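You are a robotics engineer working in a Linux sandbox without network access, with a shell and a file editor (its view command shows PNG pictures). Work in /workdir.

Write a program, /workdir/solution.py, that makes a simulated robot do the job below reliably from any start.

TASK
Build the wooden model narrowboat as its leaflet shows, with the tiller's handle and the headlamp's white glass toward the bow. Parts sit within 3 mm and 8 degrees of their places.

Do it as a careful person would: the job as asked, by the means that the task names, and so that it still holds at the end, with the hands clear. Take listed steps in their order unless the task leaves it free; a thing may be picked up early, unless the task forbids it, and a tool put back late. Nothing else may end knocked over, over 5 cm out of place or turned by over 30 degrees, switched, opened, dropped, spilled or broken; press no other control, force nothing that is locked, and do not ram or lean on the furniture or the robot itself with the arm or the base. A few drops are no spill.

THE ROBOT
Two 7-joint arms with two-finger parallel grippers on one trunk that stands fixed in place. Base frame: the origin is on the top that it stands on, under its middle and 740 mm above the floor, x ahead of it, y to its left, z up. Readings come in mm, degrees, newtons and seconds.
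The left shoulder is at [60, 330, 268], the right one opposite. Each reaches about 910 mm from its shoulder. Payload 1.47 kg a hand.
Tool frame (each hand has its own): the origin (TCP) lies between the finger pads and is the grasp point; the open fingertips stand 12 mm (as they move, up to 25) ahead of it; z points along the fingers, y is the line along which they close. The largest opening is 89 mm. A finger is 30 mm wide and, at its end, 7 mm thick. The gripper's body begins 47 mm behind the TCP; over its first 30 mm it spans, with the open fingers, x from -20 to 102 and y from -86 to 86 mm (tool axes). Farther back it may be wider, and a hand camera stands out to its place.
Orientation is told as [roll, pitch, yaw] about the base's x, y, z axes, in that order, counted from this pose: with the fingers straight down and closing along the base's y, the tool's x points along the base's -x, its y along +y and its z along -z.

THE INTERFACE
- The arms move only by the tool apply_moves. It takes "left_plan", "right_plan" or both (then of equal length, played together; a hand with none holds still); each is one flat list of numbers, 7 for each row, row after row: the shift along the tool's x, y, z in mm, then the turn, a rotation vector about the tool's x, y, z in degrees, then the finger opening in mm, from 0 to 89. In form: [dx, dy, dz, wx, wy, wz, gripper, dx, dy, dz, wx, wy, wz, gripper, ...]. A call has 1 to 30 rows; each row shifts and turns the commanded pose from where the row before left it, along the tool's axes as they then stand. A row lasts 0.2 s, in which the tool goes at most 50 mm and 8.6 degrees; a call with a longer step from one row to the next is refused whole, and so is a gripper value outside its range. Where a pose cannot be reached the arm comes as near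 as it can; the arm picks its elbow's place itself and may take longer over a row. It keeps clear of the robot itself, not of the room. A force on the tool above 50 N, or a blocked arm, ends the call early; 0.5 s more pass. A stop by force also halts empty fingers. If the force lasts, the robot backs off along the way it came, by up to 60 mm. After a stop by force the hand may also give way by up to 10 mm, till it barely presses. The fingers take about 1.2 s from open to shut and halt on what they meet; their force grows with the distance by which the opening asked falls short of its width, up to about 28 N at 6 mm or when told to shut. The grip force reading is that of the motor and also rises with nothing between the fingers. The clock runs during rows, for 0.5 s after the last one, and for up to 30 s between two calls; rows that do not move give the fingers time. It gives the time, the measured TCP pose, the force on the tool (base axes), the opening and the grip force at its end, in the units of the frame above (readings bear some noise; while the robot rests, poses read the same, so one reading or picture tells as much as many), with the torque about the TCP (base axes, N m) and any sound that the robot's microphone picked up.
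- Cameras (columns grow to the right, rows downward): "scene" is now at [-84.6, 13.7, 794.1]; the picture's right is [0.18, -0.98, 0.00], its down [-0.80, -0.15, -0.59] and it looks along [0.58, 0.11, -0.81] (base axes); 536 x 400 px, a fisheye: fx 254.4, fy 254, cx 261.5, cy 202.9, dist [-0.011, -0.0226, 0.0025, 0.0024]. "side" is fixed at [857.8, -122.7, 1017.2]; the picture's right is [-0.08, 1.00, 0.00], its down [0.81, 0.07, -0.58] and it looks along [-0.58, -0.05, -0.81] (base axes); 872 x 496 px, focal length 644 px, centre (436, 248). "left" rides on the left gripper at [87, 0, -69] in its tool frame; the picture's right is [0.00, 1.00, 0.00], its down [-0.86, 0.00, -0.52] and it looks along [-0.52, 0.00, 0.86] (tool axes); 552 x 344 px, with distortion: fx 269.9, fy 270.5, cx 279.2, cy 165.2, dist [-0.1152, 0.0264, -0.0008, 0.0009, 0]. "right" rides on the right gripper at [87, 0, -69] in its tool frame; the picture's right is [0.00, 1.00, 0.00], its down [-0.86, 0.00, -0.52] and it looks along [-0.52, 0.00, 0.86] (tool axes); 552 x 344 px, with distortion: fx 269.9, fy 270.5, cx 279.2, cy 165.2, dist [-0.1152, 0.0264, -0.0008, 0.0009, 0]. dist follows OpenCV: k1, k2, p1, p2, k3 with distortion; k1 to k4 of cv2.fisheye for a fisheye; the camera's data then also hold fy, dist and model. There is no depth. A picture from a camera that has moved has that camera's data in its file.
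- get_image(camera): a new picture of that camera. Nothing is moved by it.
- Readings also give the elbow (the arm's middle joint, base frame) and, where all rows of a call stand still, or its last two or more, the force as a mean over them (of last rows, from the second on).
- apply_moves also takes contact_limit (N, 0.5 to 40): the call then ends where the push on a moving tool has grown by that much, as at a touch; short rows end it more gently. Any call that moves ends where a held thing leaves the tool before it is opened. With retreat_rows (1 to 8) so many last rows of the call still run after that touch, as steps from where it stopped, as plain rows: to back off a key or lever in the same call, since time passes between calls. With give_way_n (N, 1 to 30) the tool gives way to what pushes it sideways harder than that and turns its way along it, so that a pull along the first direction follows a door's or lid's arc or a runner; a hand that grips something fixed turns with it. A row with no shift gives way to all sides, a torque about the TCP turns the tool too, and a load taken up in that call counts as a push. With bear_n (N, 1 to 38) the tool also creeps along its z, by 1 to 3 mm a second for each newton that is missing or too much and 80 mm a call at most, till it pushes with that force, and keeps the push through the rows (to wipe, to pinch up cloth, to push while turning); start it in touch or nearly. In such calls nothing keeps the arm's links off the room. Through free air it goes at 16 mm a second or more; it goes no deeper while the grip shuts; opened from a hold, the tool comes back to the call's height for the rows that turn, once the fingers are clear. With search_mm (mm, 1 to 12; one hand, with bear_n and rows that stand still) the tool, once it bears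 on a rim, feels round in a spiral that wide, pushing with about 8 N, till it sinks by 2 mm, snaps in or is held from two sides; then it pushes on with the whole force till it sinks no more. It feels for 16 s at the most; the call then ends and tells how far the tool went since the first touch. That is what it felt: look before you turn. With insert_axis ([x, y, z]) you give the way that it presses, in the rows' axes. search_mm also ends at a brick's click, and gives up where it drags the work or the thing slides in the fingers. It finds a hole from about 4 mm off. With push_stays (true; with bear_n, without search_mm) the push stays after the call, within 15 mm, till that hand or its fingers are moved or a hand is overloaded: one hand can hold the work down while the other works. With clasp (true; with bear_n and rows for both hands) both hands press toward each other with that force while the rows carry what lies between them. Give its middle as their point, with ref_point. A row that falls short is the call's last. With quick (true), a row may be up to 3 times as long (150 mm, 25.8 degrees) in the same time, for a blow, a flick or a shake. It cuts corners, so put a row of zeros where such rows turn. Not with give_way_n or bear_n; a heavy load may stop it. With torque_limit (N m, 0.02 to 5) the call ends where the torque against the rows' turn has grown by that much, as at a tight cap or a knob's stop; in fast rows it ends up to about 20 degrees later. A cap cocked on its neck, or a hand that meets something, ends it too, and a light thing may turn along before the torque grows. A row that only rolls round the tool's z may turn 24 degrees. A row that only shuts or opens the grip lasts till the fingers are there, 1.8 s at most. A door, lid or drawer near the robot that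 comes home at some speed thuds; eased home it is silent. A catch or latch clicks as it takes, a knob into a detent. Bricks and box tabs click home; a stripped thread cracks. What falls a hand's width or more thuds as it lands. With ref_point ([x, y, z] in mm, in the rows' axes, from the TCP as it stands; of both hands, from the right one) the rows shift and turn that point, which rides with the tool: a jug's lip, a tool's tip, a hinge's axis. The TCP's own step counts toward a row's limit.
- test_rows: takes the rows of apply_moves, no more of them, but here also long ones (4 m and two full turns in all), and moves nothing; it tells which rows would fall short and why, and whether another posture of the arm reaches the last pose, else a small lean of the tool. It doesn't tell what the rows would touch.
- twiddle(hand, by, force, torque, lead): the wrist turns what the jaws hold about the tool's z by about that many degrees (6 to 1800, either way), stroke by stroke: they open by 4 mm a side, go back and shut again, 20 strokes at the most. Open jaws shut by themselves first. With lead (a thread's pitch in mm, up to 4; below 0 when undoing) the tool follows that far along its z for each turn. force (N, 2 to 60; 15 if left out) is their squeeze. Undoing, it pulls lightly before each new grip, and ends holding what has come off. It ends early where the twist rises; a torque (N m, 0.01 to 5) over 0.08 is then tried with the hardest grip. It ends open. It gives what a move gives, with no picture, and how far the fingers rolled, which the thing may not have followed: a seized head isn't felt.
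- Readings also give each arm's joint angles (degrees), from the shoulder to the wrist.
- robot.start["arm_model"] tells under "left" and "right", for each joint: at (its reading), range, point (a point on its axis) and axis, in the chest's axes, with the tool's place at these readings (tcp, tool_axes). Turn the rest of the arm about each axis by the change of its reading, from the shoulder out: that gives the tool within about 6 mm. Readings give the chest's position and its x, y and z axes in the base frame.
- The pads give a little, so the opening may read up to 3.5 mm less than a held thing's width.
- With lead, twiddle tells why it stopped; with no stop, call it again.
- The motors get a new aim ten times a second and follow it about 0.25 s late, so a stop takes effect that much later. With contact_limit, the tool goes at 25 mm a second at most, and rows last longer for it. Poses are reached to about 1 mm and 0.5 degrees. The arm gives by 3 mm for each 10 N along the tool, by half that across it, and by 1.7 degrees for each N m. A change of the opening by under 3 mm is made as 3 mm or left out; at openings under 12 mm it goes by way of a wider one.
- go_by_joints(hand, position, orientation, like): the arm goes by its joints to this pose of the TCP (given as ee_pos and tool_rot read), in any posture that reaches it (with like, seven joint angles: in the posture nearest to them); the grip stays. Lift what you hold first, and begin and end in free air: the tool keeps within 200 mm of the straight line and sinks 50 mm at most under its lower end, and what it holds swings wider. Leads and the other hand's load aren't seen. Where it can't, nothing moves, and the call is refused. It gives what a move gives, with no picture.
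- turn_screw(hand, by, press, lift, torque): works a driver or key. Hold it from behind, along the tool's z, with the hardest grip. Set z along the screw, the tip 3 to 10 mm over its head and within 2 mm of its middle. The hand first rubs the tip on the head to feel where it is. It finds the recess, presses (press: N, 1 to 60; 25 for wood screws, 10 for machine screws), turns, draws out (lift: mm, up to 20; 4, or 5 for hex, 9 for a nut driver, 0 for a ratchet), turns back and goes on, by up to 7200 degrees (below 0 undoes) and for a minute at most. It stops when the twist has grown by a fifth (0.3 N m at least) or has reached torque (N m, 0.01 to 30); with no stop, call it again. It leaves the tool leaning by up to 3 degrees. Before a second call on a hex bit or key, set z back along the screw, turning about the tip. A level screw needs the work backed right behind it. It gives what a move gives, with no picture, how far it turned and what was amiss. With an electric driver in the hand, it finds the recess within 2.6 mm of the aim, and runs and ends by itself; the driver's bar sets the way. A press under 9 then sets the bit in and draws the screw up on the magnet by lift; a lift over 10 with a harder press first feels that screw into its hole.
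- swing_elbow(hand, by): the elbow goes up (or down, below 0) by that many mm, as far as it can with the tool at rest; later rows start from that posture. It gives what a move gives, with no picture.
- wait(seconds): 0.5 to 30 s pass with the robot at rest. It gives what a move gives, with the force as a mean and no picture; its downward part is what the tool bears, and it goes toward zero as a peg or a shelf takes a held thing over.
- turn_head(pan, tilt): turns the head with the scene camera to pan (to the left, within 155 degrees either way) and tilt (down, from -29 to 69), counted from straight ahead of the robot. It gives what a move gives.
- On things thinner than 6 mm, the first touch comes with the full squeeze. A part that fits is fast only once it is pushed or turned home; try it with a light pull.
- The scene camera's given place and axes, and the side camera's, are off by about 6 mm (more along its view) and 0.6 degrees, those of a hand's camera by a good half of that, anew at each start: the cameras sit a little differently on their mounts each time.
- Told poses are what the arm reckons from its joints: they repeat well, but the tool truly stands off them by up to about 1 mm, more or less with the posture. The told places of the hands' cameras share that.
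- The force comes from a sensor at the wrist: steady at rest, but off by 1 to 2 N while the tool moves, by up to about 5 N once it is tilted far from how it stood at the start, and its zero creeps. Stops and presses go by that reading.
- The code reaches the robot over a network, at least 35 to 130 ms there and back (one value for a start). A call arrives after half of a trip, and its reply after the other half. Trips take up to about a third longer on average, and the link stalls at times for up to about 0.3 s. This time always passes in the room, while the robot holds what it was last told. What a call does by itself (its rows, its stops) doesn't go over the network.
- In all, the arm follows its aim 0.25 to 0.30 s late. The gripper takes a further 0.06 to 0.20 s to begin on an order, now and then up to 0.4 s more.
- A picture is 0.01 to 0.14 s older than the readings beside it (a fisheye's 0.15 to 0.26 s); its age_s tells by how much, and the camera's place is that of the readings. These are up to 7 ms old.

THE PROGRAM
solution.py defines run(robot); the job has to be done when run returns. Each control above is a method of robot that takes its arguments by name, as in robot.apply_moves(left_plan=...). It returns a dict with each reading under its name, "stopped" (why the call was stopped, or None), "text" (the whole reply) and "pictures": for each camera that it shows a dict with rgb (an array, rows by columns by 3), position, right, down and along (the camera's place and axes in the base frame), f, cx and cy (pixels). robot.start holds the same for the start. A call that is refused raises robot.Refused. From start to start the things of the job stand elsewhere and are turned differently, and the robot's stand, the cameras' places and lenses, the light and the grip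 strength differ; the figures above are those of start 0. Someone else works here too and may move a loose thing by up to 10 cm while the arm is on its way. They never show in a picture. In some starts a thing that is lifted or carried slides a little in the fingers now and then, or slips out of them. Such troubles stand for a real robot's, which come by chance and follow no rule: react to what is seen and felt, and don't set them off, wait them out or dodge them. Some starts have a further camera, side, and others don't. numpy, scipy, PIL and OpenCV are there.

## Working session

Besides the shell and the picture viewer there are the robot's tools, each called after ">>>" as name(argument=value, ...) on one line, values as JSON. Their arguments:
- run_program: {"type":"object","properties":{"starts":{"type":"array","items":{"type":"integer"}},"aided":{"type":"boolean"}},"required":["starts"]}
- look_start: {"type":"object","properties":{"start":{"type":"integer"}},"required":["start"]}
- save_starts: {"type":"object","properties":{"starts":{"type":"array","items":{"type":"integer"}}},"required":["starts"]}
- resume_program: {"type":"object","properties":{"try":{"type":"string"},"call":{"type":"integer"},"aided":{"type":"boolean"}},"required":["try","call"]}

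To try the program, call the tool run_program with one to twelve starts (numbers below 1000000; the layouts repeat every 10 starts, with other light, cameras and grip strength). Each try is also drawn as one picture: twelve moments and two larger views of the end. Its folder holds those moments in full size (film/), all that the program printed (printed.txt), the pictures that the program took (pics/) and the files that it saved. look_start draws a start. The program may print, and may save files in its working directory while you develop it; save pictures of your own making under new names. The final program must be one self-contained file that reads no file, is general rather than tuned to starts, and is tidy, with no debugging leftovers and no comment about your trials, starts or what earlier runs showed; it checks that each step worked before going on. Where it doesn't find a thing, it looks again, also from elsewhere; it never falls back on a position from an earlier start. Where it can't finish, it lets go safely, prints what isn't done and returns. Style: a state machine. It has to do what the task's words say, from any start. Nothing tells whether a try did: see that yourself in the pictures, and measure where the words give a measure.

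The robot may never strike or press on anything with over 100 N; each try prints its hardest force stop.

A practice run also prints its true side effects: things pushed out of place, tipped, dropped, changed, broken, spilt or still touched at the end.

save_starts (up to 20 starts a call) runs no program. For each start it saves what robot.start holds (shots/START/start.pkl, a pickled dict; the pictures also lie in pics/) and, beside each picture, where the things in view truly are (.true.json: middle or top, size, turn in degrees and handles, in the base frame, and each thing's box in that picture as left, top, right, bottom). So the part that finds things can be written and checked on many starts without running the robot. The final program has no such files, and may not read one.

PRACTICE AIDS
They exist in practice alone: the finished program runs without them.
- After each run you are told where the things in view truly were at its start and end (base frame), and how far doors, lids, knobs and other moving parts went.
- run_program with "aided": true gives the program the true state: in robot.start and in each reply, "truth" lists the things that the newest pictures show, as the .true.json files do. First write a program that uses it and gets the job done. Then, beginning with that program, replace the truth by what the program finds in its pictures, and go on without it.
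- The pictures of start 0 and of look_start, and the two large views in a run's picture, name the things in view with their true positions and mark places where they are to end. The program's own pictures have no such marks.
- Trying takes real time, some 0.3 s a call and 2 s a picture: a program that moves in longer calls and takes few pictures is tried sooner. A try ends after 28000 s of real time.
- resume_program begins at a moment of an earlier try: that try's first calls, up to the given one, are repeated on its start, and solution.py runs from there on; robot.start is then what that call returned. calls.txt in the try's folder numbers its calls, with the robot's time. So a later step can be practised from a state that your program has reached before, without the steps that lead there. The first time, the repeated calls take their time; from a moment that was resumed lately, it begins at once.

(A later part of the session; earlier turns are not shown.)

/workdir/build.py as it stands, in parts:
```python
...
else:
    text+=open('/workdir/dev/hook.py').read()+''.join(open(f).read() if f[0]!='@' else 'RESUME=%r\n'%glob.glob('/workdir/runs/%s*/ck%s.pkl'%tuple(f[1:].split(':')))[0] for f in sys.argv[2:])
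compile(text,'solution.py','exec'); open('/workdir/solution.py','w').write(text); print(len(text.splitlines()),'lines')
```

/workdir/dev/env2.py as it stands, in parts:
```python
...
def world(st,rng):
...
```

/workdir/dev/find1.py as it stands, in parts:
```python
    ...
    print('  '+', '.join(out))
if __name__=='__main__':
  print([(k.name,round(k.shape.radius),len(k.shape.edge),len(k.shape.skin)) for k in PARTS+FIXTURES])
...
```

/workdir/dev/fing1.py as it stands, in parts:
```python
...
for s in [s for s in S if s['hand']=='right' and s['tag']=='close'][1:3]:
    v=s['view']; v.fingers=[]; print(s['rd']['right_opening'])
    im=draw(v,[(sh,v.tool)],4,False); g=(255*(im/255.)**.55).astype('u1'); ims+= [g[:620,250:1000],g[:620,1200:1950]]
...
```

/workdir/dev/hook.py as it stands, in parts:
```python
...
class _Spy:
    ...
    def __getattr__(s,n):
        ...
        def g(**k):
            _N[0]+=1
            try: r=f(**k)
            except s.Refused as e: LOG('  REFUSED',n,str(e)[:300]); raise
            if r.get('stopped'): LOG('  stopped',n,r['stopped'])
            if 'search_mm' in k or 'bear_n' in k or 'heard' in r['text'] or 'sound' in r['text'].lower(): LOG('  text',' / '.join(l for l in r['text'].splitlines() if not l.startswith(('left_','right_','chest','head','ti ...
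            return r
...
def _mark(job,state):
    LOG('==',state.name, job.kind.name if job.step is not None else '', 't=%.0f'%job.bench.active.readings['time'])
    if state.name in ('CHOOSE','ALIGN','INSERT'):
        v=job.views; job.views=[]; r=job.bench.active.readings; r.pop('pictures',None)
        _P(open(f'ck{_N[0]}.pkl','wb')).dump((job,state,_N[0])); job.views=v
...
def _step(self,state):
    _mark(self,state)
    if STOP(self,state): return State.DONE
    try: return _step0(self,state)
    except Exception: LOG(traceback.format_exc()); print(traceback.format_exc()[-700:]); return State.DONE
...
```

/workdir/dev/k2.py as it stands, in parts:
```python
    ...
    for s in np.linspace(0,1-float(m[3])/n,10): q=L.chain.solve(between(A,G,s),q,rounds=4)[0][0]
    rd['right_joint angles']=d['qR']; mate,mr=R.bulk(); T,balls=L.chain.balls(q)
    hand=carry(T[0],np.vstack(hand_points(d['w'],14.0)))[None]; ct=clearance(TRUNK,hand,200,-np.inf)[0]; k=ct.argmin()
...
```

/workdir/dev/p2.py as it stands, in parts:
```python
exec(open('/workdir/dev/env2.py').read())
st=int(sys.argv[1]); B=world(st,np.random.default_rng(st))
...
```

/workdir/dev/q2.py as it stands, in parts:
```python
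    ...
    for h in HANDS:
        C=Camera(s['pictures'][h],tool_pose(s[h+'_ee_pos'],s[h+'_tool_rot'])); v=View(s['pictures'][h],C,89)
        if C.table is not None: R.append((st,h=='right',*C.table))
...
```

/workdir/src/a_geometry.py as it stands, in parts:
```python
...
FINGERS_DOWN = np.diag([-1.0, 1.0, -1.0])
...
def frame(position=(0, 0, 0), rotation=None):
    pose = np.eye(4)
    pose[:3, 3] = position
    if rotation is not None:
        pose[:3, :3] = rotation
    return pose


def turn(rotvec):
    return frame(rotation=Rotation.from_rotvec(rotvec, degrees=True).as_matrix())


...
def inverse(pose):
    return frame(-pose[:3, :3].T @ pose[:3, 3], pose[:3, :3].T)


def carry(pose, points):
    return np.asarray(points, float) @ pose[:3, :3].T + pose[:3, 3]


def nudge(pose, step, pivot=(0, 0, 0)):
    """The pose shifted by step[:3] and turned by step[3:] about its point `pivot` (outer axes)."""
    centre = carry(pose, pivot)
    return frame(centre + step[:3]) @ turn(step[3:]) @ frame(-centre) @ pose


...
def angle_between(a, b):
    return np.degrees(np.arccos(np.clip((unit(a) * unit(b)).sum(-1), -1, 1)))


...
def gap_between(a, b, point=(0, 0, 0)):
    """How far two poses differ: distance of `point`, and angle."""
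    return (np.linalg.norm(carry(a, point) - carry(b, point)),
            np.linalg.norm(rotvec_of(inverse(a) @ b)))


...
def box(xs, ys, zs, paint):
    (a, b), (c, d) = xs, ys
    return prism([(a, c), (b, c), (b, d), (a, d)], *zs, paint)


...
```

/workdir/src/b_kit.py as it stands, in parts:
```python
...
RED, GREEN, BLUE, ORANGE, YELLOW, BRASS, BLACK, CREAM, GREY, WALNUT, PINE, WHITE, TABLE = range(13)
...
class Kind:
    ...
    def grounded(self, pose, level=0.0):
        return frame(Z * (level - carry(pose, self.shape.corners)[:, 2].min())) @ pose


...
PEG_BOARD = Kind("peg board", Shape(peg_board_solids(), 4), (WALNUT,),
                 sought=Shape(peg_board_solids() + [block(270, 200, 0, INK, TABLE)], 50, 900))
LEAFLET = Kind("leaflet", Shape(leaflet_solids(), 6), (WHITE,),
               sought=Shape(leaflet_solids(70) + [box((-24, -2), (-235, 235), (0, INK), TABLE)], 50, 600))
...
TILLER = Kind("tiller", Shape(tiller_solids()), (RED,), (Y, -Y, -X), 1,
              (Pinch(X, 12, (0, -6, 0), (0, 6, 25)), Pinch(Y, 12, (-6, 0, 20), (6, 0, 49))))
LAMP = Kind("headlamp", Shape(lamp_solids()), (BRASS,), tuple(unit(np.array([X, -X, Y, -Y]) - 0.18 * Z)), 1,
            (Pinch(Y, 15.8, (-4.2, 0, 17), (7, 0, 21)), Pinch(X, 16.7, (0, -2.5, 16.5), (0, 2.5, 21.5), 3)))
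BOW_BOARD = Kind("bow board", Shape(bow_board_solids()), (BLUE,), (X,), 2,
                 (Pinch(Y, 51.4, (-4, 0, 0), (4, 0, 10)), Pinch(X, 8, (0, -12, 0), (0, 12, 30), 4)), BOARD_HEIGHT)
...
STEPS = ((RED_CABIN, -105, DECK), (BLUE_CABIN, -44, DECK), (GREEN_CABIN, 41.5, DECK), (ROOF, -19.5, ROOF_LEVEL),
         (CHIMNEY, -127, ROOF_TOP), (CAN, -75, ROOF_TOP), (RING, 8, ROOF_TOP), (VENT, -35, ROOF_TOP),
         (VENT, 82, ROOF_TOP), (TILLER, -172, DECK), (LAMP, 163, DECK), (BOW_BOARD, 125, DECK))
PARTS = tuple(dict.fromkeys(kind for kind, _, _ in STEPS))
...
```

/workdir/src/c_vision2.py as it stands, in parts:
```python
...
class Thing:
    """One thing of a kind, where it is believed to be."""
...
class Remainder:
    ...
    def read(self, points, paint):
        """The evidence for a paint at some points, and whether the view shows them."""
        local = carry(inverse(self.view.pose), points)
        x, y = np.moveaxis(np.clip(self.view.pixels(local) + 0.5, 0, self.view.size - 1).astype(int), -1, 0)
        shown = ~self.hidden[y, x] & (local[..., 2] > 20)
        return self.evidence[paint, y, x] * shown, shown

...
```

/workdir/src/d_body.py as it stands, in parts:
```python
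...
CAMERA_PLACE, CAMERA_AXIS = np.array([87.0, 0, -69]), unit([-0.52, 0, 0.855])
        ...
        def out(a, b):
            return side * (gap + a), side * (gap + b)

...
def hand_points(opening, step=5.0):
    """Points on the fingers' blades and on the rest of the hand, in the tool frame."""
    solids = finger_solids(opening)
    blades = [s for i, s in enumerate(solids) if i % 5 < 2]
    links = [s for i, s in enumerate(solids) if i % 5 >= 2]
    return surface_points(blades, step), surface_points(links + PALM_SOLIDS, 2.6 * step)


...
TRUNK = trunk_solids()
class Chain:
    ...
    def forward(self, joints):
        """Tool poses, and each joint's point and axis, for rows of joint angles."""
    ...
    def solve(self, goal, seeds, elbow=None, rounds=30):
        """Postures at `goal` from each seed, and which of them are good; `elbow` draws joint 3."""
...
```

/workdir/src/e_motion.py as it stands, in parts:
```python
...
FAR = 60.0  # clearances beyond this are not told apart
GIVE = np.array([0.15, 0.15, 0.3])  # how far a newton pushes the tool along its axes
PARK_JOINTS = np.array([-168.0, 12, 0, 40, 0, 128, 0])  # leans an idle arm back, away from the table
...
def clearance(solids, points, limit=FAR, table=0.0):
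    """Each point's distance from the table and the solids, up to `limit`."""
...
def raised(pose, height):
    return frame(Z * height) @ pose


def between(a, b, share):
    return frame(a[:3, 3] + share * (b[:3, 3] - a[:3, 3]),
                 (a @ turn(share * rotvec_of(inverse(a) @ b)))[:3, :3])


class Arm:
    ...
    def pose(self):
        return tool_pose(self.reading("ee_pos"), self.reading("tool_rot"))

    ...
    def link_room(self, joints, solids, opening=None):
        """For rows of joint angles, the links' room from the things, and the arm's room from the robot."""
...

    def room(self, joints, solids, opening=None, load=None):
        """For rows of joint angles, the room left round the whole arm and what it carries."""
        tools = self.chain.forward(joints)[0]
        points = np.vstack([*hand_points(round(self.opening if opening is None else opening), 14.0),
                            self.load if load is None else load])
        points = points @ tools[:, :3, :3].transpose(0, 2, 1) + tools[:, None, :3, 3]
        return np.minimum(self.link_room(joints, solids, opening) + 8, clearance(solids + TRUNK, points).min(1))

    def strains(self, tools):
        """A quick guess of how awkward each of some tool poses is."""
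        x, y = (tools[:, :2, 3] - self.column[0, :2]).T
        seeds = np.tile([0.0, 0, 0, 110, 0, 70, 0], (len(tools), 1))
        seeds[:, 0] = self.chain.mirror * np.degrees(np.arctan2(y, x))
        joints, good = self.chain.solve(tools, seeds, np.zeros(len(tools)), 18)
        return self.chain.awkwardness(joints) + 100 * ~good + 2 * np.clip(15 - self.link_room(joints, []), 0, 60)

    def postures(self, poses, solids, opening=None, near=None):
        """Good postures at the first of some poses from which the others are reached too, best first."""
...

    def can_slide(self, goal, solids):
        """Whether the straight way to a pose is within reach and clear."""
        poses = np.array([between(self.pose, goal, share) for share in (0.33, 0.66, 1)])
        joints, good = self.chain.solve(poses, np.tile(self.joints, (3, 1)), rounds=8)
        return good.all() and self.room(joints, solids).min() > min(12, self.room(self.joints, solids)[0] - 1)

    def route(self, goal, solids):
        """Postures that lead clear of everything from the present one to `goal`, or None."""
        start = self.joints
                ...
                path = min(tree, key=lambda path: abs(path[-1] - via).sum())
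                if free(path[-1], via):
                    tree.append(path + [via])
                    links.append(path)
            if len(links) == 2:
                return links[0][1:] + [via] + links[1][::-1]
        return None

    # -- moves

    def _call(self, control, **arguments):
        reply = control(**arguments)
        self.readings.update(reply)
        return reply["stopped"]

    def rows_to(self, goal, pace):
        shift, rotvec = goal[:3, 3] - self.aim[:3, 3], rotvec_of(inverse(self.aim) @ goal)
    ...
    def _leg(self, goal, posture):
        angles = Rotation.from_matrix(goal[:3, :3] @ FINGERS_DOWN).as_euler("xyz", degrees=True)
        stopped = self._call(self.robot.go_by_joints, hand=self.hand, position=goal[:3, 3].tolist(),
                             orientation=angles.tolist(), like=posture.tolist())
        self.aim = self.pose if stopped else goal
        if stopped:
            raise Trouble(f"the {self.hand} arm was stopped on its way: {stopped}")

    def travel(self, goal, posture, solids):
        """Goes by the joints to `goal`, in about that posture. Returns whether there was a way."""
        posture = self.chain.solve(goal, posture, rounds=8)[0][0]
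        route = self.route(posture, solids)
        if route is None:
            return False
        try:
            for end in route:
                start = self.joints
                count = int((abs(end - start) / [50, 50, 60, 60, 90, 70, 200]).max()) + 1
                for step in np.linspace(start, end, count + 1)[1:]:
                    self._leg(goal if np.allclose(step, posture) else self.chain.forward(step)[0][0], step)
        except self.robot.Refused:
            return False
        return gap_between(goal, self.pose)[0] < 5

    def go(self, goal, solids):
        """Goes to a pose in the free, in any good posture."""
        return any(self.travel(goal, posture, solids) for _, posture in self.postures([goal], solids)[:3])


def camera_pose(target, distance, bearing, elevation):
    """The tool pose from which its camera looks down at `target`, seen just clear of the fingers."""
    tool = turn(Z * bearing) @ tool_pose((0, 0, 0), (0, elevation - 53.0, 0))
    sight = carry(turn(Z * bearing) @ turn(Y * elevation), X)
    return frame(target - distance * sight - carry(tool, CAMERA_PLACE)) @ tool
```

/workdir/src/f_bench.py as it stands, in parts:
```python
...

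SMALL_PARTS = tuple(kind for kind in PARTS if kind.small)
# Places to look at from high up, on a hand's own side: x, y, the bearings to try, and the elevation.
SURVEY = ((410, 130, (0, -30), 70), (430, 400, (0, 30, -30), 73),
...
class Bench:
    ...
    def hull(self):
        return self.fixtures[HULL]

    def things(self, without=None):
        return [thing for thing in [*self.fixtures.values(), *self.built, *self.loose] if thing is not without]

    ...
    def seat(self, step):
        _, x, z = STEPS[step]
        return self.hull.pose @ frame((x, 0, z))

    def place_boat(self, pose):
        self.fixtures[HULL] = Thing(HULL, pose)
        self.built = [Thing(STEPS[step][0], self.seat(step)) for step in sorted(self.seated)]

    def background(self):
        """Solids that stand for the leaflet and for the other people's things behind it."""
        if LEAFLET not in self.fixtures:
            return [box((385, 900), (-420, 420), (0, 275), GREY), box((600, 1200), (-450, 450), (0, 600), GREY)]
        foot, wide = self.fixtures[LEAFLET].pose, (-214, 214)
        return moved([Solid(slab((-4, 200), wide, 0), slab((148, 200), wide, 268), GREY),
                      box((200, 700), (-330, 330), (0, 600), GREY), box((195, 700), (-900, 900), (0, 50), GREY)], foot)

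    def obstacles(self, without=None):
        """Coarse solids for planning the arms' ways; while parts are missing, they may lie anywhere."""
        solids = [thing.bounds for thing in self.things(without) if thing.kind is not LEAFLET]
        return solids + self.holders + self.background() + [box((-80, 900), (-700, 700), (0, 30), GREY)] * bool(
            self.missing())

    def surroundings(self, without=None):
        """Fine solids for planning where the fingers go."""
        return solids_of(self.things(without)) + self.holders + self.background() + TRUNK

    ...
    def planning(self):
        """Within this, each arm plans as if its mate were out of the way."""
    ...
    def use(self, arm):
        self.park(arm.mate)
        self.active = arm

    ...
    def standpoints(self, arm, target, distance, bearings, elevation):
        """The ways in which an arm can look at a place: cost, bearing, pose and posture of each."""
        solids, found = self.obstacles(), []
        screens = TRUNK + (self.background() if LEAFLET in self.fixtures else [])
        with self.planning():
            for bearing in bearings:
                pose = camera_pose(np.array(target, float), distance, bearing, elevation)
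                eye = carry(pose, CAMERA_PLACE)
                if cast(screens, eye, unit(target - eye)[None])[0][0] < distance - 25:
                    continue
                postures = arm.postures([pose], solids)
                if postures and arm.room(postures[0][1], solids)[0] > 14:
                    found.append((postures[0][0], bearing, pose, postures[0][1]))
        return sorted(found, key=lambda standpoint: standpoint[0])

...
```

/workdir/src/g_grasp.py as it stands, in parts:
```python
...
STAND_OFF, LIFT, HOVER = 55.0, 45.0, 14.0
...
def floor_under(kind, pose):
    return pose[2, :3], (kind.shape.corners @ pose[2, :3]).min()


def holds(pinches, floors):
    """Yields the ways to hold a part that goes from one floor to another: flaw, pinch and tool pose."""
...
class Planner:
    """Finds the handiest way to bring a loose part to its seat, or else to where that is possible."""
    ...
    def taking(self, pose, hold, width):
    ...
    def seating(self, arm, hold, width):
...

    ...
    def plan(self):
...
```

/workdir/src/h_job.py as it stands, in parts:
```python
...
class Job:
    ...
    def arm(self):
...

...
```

```bash
cd /workdir && python - <<'E'
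p='src/e_motion.py'; s=open(p).read()
a=s.index("    def room(self, joints, solids, opening=None, load=None):"); b=s.index("    def strains(self, tools):")
s=s[:a]+'''    def margins(self, joints, solids):
        """For rows of joint angles: the links' room, the room round the hand and its load, and their height."""
        tools = self.chain.forward(joints)[0]
        points = np.vstack([*hand_points(round(self.opening), 14.0), self.load])
        points = points @ tools[:, :3, :3].transpose(0, 2, 1) + tools[:, None, :3, 3]
        return np.c_[self.link_room(joints, solids), clearance(solids + TRUNK, points).min(1), points[..., 2].min(1)]

'''+s[b:]
a=s.index("    def can_slide(self, goal, solids):"); b=s.index("    # -- moves")
s=s[:a]+'''    def can_slide(self, goal, solids):
        """Whether the straight way to a pose is within reach and clear."""
        poses = np.array([between(self.pose, goal, share) for share in (0.33, 0.66, 1)])
        joints, good = self.chain.solve(poses, np.tile(self.joints, (3, 1)), rounds=8)
        need = np.minimum((4, 12, 12), self.margins(self.joints, solids) - 1)
        return good.all() and (self.margins(joints, solids) > need).all()

'''+s[b:]
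a=s.index("    def travel(self, goal, posture, solids):"); b=s.index("def camera_pose(")
s=s[:a]+'''    def travel(self, goal, posture, solids):
        """Goes by the joints to `goal`, in about that posture. Returns whether there was a way."""
        posture = self.chain.solve(goal, posture, rounds=8)[0][0]
        for wariness in (0, 12):
            route = Router(self, posture, solids, wariness).route()
            if route is None:
                LOG("no route", self.hand, self.joints, posture, self.margins(np.array([self.joints, posture]), solids))
                return False
            with contextlib.suppress(self.robot.Refused):
                for end in route:
                    count = int((abs(end - self.joints) / LONGEST_LEG).max() * (1 + wariness / 12)) + 1
                    for step in np.linspace(self.joints, end, count + 1)[1:]:
                        self._leg(goal if np.allclose(step, posture) else self.chain.forward(step)[0][0], step)
                return gap_between(goal, self.pose)[0] < 5
        return False

    def go(self, goal, solids):
        """Goes to a pose in the free, in any good posture."""
        return any(self.travel(goal, posture, solids) for _, posture in self.postures([goal], solids)[:3])


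class Router:
    """Finds postures that lead an arm clear of everything to a goal, by growing a tree of ways from each end."""

    SWEEP = np.array([1, 1, 0.7, 0.8, 0.5, 0.5, 0.3])  # how much each joint moves the hand
    SPREAD = np.array([25, 20, 15, 20, 30, 20, 40])

    def __init__(self, arm, goal, solids, wariness):
        self.arm, self.solids, self.ends = arm, solids, np.array([arm.joints, goal])
        self.at_ends = arm.margins(self.ends, solids)
        self.wanted = np.array([14.0 + wariness, 22, CRUISE])

    def advance(self, a, b):
        """The free postures on the straight way from a toward b, and whether they reach it."""
        steps = np.linspace(a, b, int((abs(b - a) * self.SWEEP).sum() / 3) + 2)
        away = abs(steps[:, None] - self.ends).max(2, keepdims=True)
        need = np.minimum((self.at_ends - 1.5 + away * (0.25, 0.4, 0.8)).min(1), self.wanted)
        for first in range(0, len(steps), 12):
            blocked = (self.arm.margins(steps[first:first + 12], self.solids) < need[first:first + 12]).any(1)
            if blocked.any():
                return steps[:first + blocked.argmax()], False
        return steps, True

    def free(self, a, b):
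        return self.advance(a, b)[1]

    def grow(self, tree, target):
        """Extends a tree toward a posture. Returns the new way, or None, and whether it gets there."""
        way = min(tree, key=lambda way: (abs(way[-1] - target) * self.SWEEP).sum())
        steps, reached = self.advance(way[-1], target)
        if not reached and len(steps) < 4:
            return None, False
        tree.append(way + [steps[-1 if reached else -2]])
        return tree[-1], reached

    def shortened(self, way):
        kept, at = [], 0
        while at < len(way) - 1:
            at = next(k for k in range(len(way) - 1, at, -1) if k == at + 1 or self.free(way[at], way[k]))
            kept.append(way[at])
        return kept

    def route(self):
        """The postures to pass through, the goal last; or None."""
        chain, random, (start, goal) = self.arm.chain, self.arm.random, self.ends
        if self.free(start, goal):
            return [goal]
        trees, tools = ([[start]], [[goal]]), chain.forward(self.ends)[0]
        for height in (40, 80, 130, 200):
            for tree, posture, good in zip(trees, *chain.solve(raised(tools, height), self.ends, rounds=10)):
                if good and self.free(tree[-1][-1], posture):
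                    tree.append(tree[-1] + [posture])
            if self.free(trees[0][-1][-1], trees[1][-1][-1]):
                return self.shortened(trees[0][-1] + trees[1][-1][::-1])
        for attempt in range(600):
            side = attempt % 2
            via = start + (goal - start) * random.random() + random.normal(0, self.SPREAD * min(1 + attempt / 80, 3))
            via = np.clip(via, chain.limits[:, 0] + 8, chain.limits[:, 1] - 8)
            if chain.forward(via)[0][0, 2, 3] < tools[:, 2, 3].max() + 120 + 2 * attempt:
                way = self.grow(trees[side], via)[0]
                rest, joined = self.grow(trees[1 - side], way[-1]) if way else (None, False)
                if joined:
                    return self.shortened((way + rest[-2::-1])[::1 - 2 * side])
        return None


'''+s[b:]
s=s.replace("""GIVE = np.array""","""CRUISE = 62.0  # the height that clears a loose part wherever it lies
LONGEST_LEG = np.array([50, 50, 60, 60, 90, 70, 200])  # for each joint, in one move by the joints
GIVE = np.array""")
open(p,'w').write(s)

p='src/f_bench.py'; s=open(p).read()
a=s.index("    def obstacles(self, without=None):"); b=s.index("    def surroundings(")
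s=s[:a]+'''    def obstacles(self, without=None):
        """Coarse solids for planning the arms' ways."""
        solids = [thing.bounds for thing in self.things(without) if thing.kind is not LEAFLET]
        return solids + self.holders + self.background() + WALLS

'''+s[b:]
s=s.replace("if postures and arm.room(postures[0][1], solids)[0] > 14:","if postures and (arm.margins(postures[0][1], solids) > (6, 16, CRUISE + 6)).all():")
s=s.replace("""SMALL_PARTS = tuple(kind for kind in PARTS if kind.small)
""","""WALLS = [box((-900, -520), (-1400, 1400), (0, 1500), GREY)] + [  # nothing is known about the room beyond these
    box((-900, 1400), (side * 930, side * 1400), (0, 1500), GREY) for side in (-1, 1)]
""")
open(p,'w').write(s)
p='dev/hook.py'; s=open(p).read()
s=s.replace("except s.Refused as e: LOG('  REFUSED',n,str(e)[:300]); raise","except s.Refused as e: LOG('  REFUSED',n,str(e)[:300],k.get('hand'),np.array(k.get('like',0)),*[a.joints for a in _J[0].bench.arms]); raise")
s=s.replace("    _mark(self,state)\n","    _J[0]=self; _mark(self,state)\n")
open(p,'w').write(s)
E
grep -n "SMALL_PARTS\|\.room(" src/*.py
cat > dev/p1.py <<'E'
"""offline planning: p1.py SEED LAYOUTS... (env JIG=mm moves parts at random, ONLY=kind)"""
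exec(open('/workdir/dev/env2.py').read())
def LOG(*a):
    if os.environ.get('V'): print('   LOG',*a)
SHOW=LOG
class Refused(Exception): pass
def attach(B):
    B.robot.Refused=Refused; B.legs=0
    def put(arm,j):
        T=arm.chain.forward(j)[0][0]; r=arm.readings; h=arm.hand
        r[h+'_joint angles']=np.array(j); r[h+'_ee_pos']=T[:3,3]; r[h+'_tool_rot']=Rotation.from_matrix(T[:3,:3]@FINGERS_DOWN).as_euler('xyz',degrees=True); arm.aim=T
    def leg(arm,goal,posture): B.legs+=1; B.top=max(B.top,goal[2,3]); put(arm,posture)
    for a in B.arms:
        a._leg=lambda g,p,a=a: leg(a,g,p); a.put=lambda j,a=a: put(a,j)
        a.put(a.chain.solve(a.park_pose,PARK_JOINTS)[0][0])
def slide(arm,goal):
    for k in (1,2,3): arm.put(arm.chain.solve(between(arm.pose,goal,k/3),arm.joints,rounds=8)[0][0])
def do(B,th,step):
    kind=th.kind; t0=time.time(); p=Planner(B,th,[B.seat(step)@s for s in kind.turns],[]).plan(); tp=time.time()-t0
    if not p: return None,f"{kind.name[:4]} NONE{th.centre[:2].round().astype(int)} {tp:.0f}s"
    a=p.arm; txt=f"{kind.name[:4]} {a.hand[0]}{p.cost:.0f} {angle_between((p.take.pose@p.hold)[:3,2],-Z):.0f}/{angle_between((p.leave.pose@p.hold)[:3,2],-Z):.0f}"+('' if p.seated else f' DET{"R"*p.pinch.rough}{p.leave.pose[:2,3].round().astype(int)}')
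    B.top=0
    try: B.use(a)
    except Trouble: txt+=' NOPARK'; a.mate.put(PARK_JOINTS); B.active=a
    a.readings[a.hand+'_opening']=p.take.opening; tool=p.take.pose@p.hold
    if not a.travel(frame(p.take.way*STAND_OFF)@tool,p.take.posture,B.obstacles()): txt+=' NOAPPROACH'; a.put(p.take.posture)
    slide(a,tool); B.loose.remove(th); a.readings[a.hand+'_opening']=p.pinch.width; a.load=carry(inverse(p.hold),kind.shape.edge[::4]); slide(a,raised(tool,LIFT))
    B.legs=0; B.top=0; tool=p.leave.pose@p.hold
    if not a.travel(raised(tool,LIFT),p.leave.posture,B.obstacles()): txt+=' NOCARRY'; a.put(p.leave.posture)
    if B.legs>5 or B.top>260: txt+=f' L{B.legs}z{B.top:.0f}'
    slide(a,tool); a.load=np.zeros((0,3)); a.readings[a.hand+'_opening']=p.leave.opening; slide(a,frame(p.leave.way*STAND_OFF)@tool)
    if time.time()-t0>4: txt+=f' {tp:.0f}+{time.time()-t0-tp:.0f}s'
    if p.seated: B.seated.add(step); B.place_boat(B.hull.pose); return True,txt
    th=Thing(kind,p.leave.pose); B.loose.append(th); return th,txt
def jiggle(B,th,rng,d):
    B.loose.remove(th)
    for _ in range(100):
        P=th.kind.grounded(nudge(th.pose,np.r_[rng.uniform(-d,d,2)*.7,0,0,0,rng.uniform(0,360)],th.kind.shape.centre))
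        if th.kind is BOW_BOARD: P=th.kind.grounded(P@turn(Y*90))
        u=Thing(th.kind,P)
        if clearance(B.obstacles()+TRUNK,carry(P,th.kind.shape.edge),table=-np.inf).min()>8 and u.centre[0]>-20: break
    else: u=th
    B.loose.append(u); return u
if __name__=='__main__':
  for st in map(int,sys.argv[2:]):
    rng=np.random.default_rng(int(sys.argv[1])*100+st); B=world(10+st,rng); attach(B); out=[]
    for step,(kind,x,z) in enumerate(STEPS):
        th=next(t for t in B.loose if t.kind is kind)
        if os.environ.get('JIG'): th=jiggle(B,th,rng,float(os.environ['JIG']))
        for k in range(4):
            if kind.name[:3] not in os.environ.get('ONLY',kind.name): r=None; break
            r,txt=do(B,th,step); out.append(txt)
            if r in (None,True): break
            th=r
        if r is not True: B.loose.remove(th); B.seated.add(step); B.place_boat(B.hull.pose)
    print(st,'|'.join(out),flush=True)
E
(python dev/p1.py 0 0 1 2 3 4 > /tmp/a.txt 2>&1 &); python dev/p1.py 0 5 6 7 8 9 > /tmp/b.txt 2>&1; sleep 5; cat /tmp/a.txt /tmp/b.txt
```

```text
0 red  l20 0/0|blue l10 0/0|gree r26 0/0|roof r20 0/0|chim r68 15/75|wate r38 15/15 DET[324 197] 6+1s|wate r67 15/77|life l79 30/30 L2z283 8+3s|vent l39 0/0|vent r49 0/0 4+1s|till NONE[ 381 -346] 43s|head l71 15/15|bow  r56 15/15
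5 red  l32 0/0|blue l19 0/0|gree l37 15/15|roof l25 0/0|chim l63 0/90 L4z306|wate l30 0/0 DET[116  37] 6+0s|wate r76 15/77|life l62 0/0|vent r44 0/0 L4z286|vent r45 0/0|till r18 0/0 DET[ 458 -199] 9+0s|till r78 60/30 L7z416|head r22 0/0|bow  l38 0/0
6 red  r34 15/15|blue r17 15/15|gree r12 0/0|roof r20 0/0|chim r75 15/75 L4z287|wate r68 15/77 L4z283|life r85 15/15 DETR[345 288] L4z278 17+1s|life r67 0/50|vent r40 0/0 L4z286|vent r63 30/30 9+0s|till r83 60/30|head r40 30/30|bow  r42 15/15
7 red  l26 15/15|blue l14 0/0|gree r50 30/30|roof r25 0/0|chim r50 15/15 DET[356 331] 4+0s|chim l66 0/90|wate l74 15/77|life r61 0/0|vent r36 0/0 L5z356|vent l46 0/0 3+1s|till r28 0/0 DET[ 471 -336] 13+0s|till r81 60/30|head r41 15/15|bow  r51 15/15
8 red  r21 0/0 L3z271|blue l33 0/0|gree l31 15/15|roof l27 0/0|chim r79 15/75|wate r85 15/77 L3z352|life l65 0/0 5+1s|vent r45 0/0|vent l71 30/30 7+3s|till l81 0/0 DETR[ 497 -165] 18+0s|till l69 60/30 L4z321|head l85 60/60 DET[ 480 -239] L4z281 11+1s|head l19 0/0|bow  l32 0/0
9 red  r21 0/0|blue r23 15/15 L3z316|gree r13 0/0|roof r20 0/0|chim l80 30/30 DET[364 329] 5+1s|chim l56 0/90|wate r76 15/77|life r67 0/0|vent r36 0/0|vent r43 0/0|till l41 15/15 DET[368 336] 12+1s|till r84 60/30 L4z272|head r29 15/15|bow  r61 15/15
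```

```bash
sleep 60; cat /tmp/a.txt; pgrep -f p1.py
```

```text
0 red  l20 0/0|blue l10 0/0|gree r26 0/0|roof r20 0/0|chim r68 15/75|wate r38 15/15 DET[324 197] 6+1s|wate r67 15/77|life l79 30/30 L2z283 8+3s|vent l39 0/0|vent r49 0/0 4+1s|till NONE[ 381 -346] 43s|head l71 15/15|bow  r56 15/15
1 red  l31 15/15|blue l19 15/15|gree l33 15/15|roof l24 0/0|chim l78 30/30 DET[ 457 -348] 10+0s|chim r77 15/75|wate r107 15/77|life r59 0/0|vent r36 0/0|vent r91 60/60 15+1s|till r62 15/75 DET[ 424 -300] 88+0s|till r26 0/0|head r24 0/0|bow  NONE[ 207 -379] 37s
2 red  l43 15/15|blue l19 0/0|gree r23 0/0|roof r20 0/0|chim l60 15/15 DET[357 263] 5+1s|chim r78 15/75 L3z287|wate l128 15/77 L4z353|life r62 0/0|vent r57 30/30 6+0s|vent r62 30/30 6+0s|till r124 30/60|head r37 30/30|bow  r44 15/15
4748
```

```bash
cd /workdir && pkill -f p1.py; cat /tmp/a.txt | tail -2; cat > dev/p2.py <<'E'
__name__='x'; exec(open('/workdir/dev/p1.py').read())
for st in range(10):
    B=world(10+st,np.random.default_rng(0)); attach(B); B.loose=[t for t in B.loose if t.kind in (TILLER,LAMP,BOW_BOARD)]; B.seated=set(range(9)); B.place_boat(B.hull.pose)
    th=next(t for t in B.loose if t.kind is TILLER); P=Planner(B,th,[B.seat(9)],[]); print(st,'seat',B.seat(9)[:2,3].round(),'leaflet',B.fixtures[LEAFLET].pose[:2,3].round(),'board',B.fixtures[PEG_BOARD].centre[:2].round() if PEG_BOARD in B.fixtures else None)
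    with B.planning():
        for name,rest in zip(('+Y','-Y','back'),TILLER.rests[1:]):
            out=[]
            for flaw,pinch,hold in holds(TILLER.pinches,(floor_under(TILLER,rest),(Z,0.))):
                tool=B.seat(9)@hold; el=90-angle_between(tool[:3,:3]@CAMERA_PLACE,Z)
                if el<0: continue
                r=[(a.hand[0],P.seating(a,hold,12)) for a in B.arms]
                if any(s for _,s in r): out.append(f"{angle_between(tool[:3,2],-Z):.0f}e{el:.0f}f{flaw:.0f}:"+''.join(f'{h}{s.cost:.0f}' for h,s in r if s))
            print('   ',name,*out)
E
python dev/p2.py
```

```text
3 red  r30 0/0|blue l21 0/0|gree l12 0/0 L4z313|roof l23 0/0|chim r77 15/75|wate r33 15/15 DET[343 351] L7z421 6+3s|wate l79 15/77|life l60 0/0|vent l37 0/0|vent l35 0/0|till r80 60/30|head l32 0/0|bow  l41 15/15
4 red  l23 0/0|blue l19 0/0|gree r22 0/0|roof r20 0/0|chim l68 15/15 DET[365 374]|chim l54 0/90|wate r77 15/77|life l83 0/0|vent l35 0/0|vent l35 0/0|till r84 0/90 L8z401 1+3s|head l26 0/0 1+5s|bow  r128 60/60 L6z228 4+2s
0 seat [171.  98.] leaflet [439. -61.] board [ 294. -423.]
    +Y
    -Y 30e8f26:l7r6 60e82f31:l28r23 30e68f26:l8r8
    back
1 seat [205. 252.] leaflet [393. 130.] board [ 245. -302.]
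    +Y
    -Y 30e8f26:l5r6 30e68f26:l20r7
    back
2 seat [267.  83.] leaflet [447. -48.] board [ 290. -425.]
    +Y 30e68f26:l17r9 60e82f31:l34r34 30e8f26:l16r9
    -Y 30e8f26:l6r6 30e68f26:l7r7
    back
3 seat [245. 188.] leaflet [430.  41.] board [ 290. -325.]
    +Y 30e68f26:l63r9 60e82f31:r30 75e67f24:r24 90e52f17:l37r44 30e8f26:r8
    -Y 30e8f26:l6r6 30e68f26:l14r7
    back
4 seat [256. 201.] leaflet [450.  44.] board [ 214. -348.]
    +Y 30e68f26:r10 60e82f31:r35 90e52f17:l42r30 30e8f26:r10
    -Y 30e8f26:l5r6 30e68f26:l16r7
    back
5 seat [254. 285.] leaflet [432. 138.] board [ 290. -225.]
    +Y
    -Y 30e8f26:l5r7 30e68f26:l18r8
    back
6 seat [255. 102.] leaflet [434. -22.] board [ 290. -425.]
    +Y 30e68f26:l20r9 60e82f31:l37 30e8f26:l20r9
    -Y 30e8f26:l6r6 30e68f26:l8r7
    back
7 seat [233. 199.] leaflet [438.  37.] board [ 259. -360.]
    +Y 30e68f26:r16 30e8f26:r15
    -Y 30e8f26:l6r6 60e82f31:l39r26 30e68f26:l16r7
    back
8 seat [266. 361.] leaflet [445. 153.] board [ 294. -210.]
    +Y
    -Y 30e8f26:l5 30e68f26:l22
    back
9 seat [205. 152.] leaflet [387. -10.] board [ 210. -367.]
    +Y 30e68f26:r9 60e82f31:l42r34 75e67f24:r23 90e52f17:r26 30e8f26:r8
    -Y 30e8f26:l6r7 30e68f26:l9r8
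    back
```

```bash
cd /workdir && cat > dev/p3.py <<'E'
__name__='x'; exec(open('/workdir/dev/p1.py').read())
B=world(11,np.random.default_rng(0)); attach(B); B.loose=[t for t in B.loose if t.kind in (BOW_BOARD,)]; B.seated=set(range(11)); B.place_boat(B.hull.pose)
th=B.loose[0]; K=th.kind; P=Planner(B,th,[B.seat(11)@s for s in K.turns],[])
with B.planning():
    for flaw,pinch,hold in holds(K.pinches,(floor_under(K,P.pose),(Z,0.))):
        tool=P.pose@hold; stop,tools=P.taking(P.pose,hold,pinch.width); r=[]
        for a in B.arms:
            j,good=a.chain.solve(tool,a.chain.seeds,np.zeros(24)); lr=a.link_room(j[good],P.coarse,stop.opening).max() if good.any() else -99
            s=P.seating(a,hold,pinch.width)
            r.append(f"{a.hand[0]} ik{good.sum()} room{lr:.0f} post{len(a.postures(tools,P.coarse,stop.opening)) if tools else -1} seat{s.cost if s else -1:.0f}")
        print(pinch.width,tool[:3,2].round(2),'cam',tool[:3,0].round(1),f'flaw{flaw:.0f} take{stop.cost:.0f}',*r)
E
python dev/p3.py
```

```text
51.4 [-0.03 -0.87 -0.5 ] cam [ 0.   0.5 -0.9] flaw30 takeinf l ik8 room3 post-1 seat14 r ik15 room1 post-1 seat-1
51.4 [-0.02 -0.71 -0.71] cam [ 0.   0.7 -0.7] flaw32 takeinf l ik11 room3 post-1 seat-1 r ik1 room1 post-1 seat-1
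51.4 [-0.02 -0.5  -0.87] cam [ 0.   0.9 -0.5] flaw31 take0 l ik15 room-2 post0 seat-1 r ik0 room-99 post0 seat-1
51.4 [-0.01 -0.26 -0.97] cam [ 0.   1.  -0.3] flaw29 take0 l ik16 room1 post0 seat-1 r ik0 room-99 post0 seat-1
51.4 [ 0.  0. -1.] cam [0. 1. 0.] flaw25 take0 l ik18 room6 post0 seat6 r ik0 room-99 post0 seat7
51.4 [ 0.01  0.26 -0.97] cam [0.  1.  0.3] flaw29 take0 l ik0 room-99 post0 seat10 r ik1 room11 post0 seat15
51.4 [ 0.02  0.5  -0.87] cam [0.  0.9 0.5] flaw31 take0 l ik0 room-99 post0 seat-1 r ik14 room21 post2 seat-1
51.4 [ 0.02  0.71 -0.71] cam [0.  0.7 0.7] flaw32 take0 l ik0 room-99 post0 seat-1 r ik16 room31 post3 seat-1
51.4 [ 0.03  0.87 -0.5 ] cam [0.  0.5 0.9] flaw30 take0 l ik0 room-99 post0 seat27 r ik1 room36 post1 seat-1
51.4 [-0.03 -0.87 -0.5 ] cam [-0.  -0.5  0.9] flaw30 take0 l ik3 room-2 post0 seat27 r ik1 room-4 post0 seat-1
51.4 [-0.02 -0.71 -0.71] cam [-0.  -0.7  0.7] flaw32 take0 l ik12 room-2 post0 seat-1 r ik0 room-99 post0 seat-1
51.4 [-0.02 -0.5  -0.87] cam [-0.  -0.9  0.5] flaw31 take0 l ik11 room-2 post0 seat-1 r ik1 room-17 post0 seat-1
51.4 [-0.01 -0.26 -0.97] cam [-0.  -1.   0.3] flaw29 take0 l ik12 room1 post0 seat10 r ik0 room-99 post0 seat15
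51.4 [ 0.  0. -1.] cam [-0. -1. -0.] flaw25 take0 l ik12 room6 post0 seat6 r ik1 room4 post0 seat7
51.4 [ 0.01  0.26 -0.97] cam [-0.  -1.  -0.3] flaw29 take0 l ik0 room-99 post0 seat-1 r ik1 room11 post0 seat-1
51.4 [ 0.02  0.5  -0.87] cam [-0.  -0.9 -0.5] flaw31 take0 l ik0 room-99 post0 seat-1 r ik15 room21 post3 seat-1
51.4 [ 0.02  0.71 -0.71] cam [-0.  -0.7 -0.7] flaw32 take0 l ik0 room-99 post0 seat-1 r ik15 room31 post2 seat-1
51.4 [ 0.03  0.87 -0.5 ] cam [-0.  -0.5 -0.9] flaw30 takeinf l ik0 room-99 post-1 seat14 r ik10 room40 post-1 seat-1
8 [-0.87  0.03 -0.5 ] cam [ 0.5 -0.  -0.9] flaw30 takeinf l ik0 room-99 post-1 seat-1 r ik14 room59 post-1 seat-1
8 [-0.71  0.02 -0.71] cam [ 0.7 -0.  -0.7] flaw31 take0 l ik0 room-99 post0 seat-1 r ik14 room57 post3 seat-1
8 [-0.5   0.02 -0.87] cam [ 0.9 -0.  -0.5] flaw30 take0 l ik0 room-99 post0 seat-1 r ik15 room59 post2 seat-1
8 [-0.26  0.01 -0.97] cam [ 1.  -0.  -0.3] flaw29 take0 l ik0 room-99 post0 seat-1 r ik1 room36 post5 seat-1
8 [-0. -0. -1.] cam [ 1. -0.  0.] flaw27 take0 l ik17 room16 post0 seat-1 r ik0 room-99 post0 seat-1
8 [ 0.26 -0.01 -0.97] cam [ 1.  -0.   0.3] flaw29 take0 l ik17 room-47 post0 seat-1 r ik0 room-99 post0 seat-1
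8 [ 0.5  -0.02 -0.87] cam [ 0.9 -0.   0.5] flaw30 takeinf l ik16 room-90 post-1 seat-1 r ik0 room-99 post-1 seat-1
8 [ 0.71 -0.02 -0.71] cam [ 0.7 -0.   0.7] flaw31 takeinf l ik14 room-81 post-1 seat-1 r ik0 room-99 post-1 seat-1
8 [ 0.87 -0.03 -0.5 ] cam [ 0.5 -0.   0.9] flaw30 takeinf l ik13 room-90 post-1 seat-1 r ik0 room-99 post-1 seat-1
8 [-0.87  0.03 -0.5 ] cam [-0.5  0.   0.9] flaw30 take0 l ik0 room-99 post0 seat-1 r ik0 room-99 post3 seat-1
8 [-0.71  0.02 -0.71] cam [-0.7  0.   0.7] flaw31 take0 l ik0 room-99 post0 seat-1 r ik0 room-99 post0 seat-1
8 [-0.5   0.02 -0.87] cam [-0.9  0.   0.5] flaw30 take0 l ik0 room-99 post0 seat-1 r ik1 room22 post5 seat-1
8 [-0.26  0.01 -0.97] cam [-1.   0.   0.3] flaw29 take0 l ik0 room-99 post0 seat-1 r ik0 room-99 post0 seat-1
8 [-0. -0. -1.] cam [-1.  0. -0.] flaw27 take3 l ik15 room-20 post0 seat-1 r ik2 room-22 post0 seat-1
8 [ 0.26 -0.01 -0.97] cam [-1.   0.  -0.3] flaw29 takeinf l ik16 room-47 post-1 seat-1 r ik0 room-99 post-1 seat-1
8 [ 0.5  -0.02 -0.87] cam [-0.9  0.  -0.5] flaw30 takeinf l ik12 room-90 post-1 seat-1 r ik0 room-99 post-1 seat-1
8 [ 0.71 -0.02 -0.71] cam [-0.7  0.  -0.7] flaw31 takeinf l ik12 room-81 post-1 seat-1 r ik0 room-99 post-1 seat-1
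8 [ 0.87 -0.03 -0.5 ] cam [-0.5  0.  -0.9] flaw30 takeinf l ik13 room-90 post-1 seat-1 r ik0 room-99 post-1 seat-1
```

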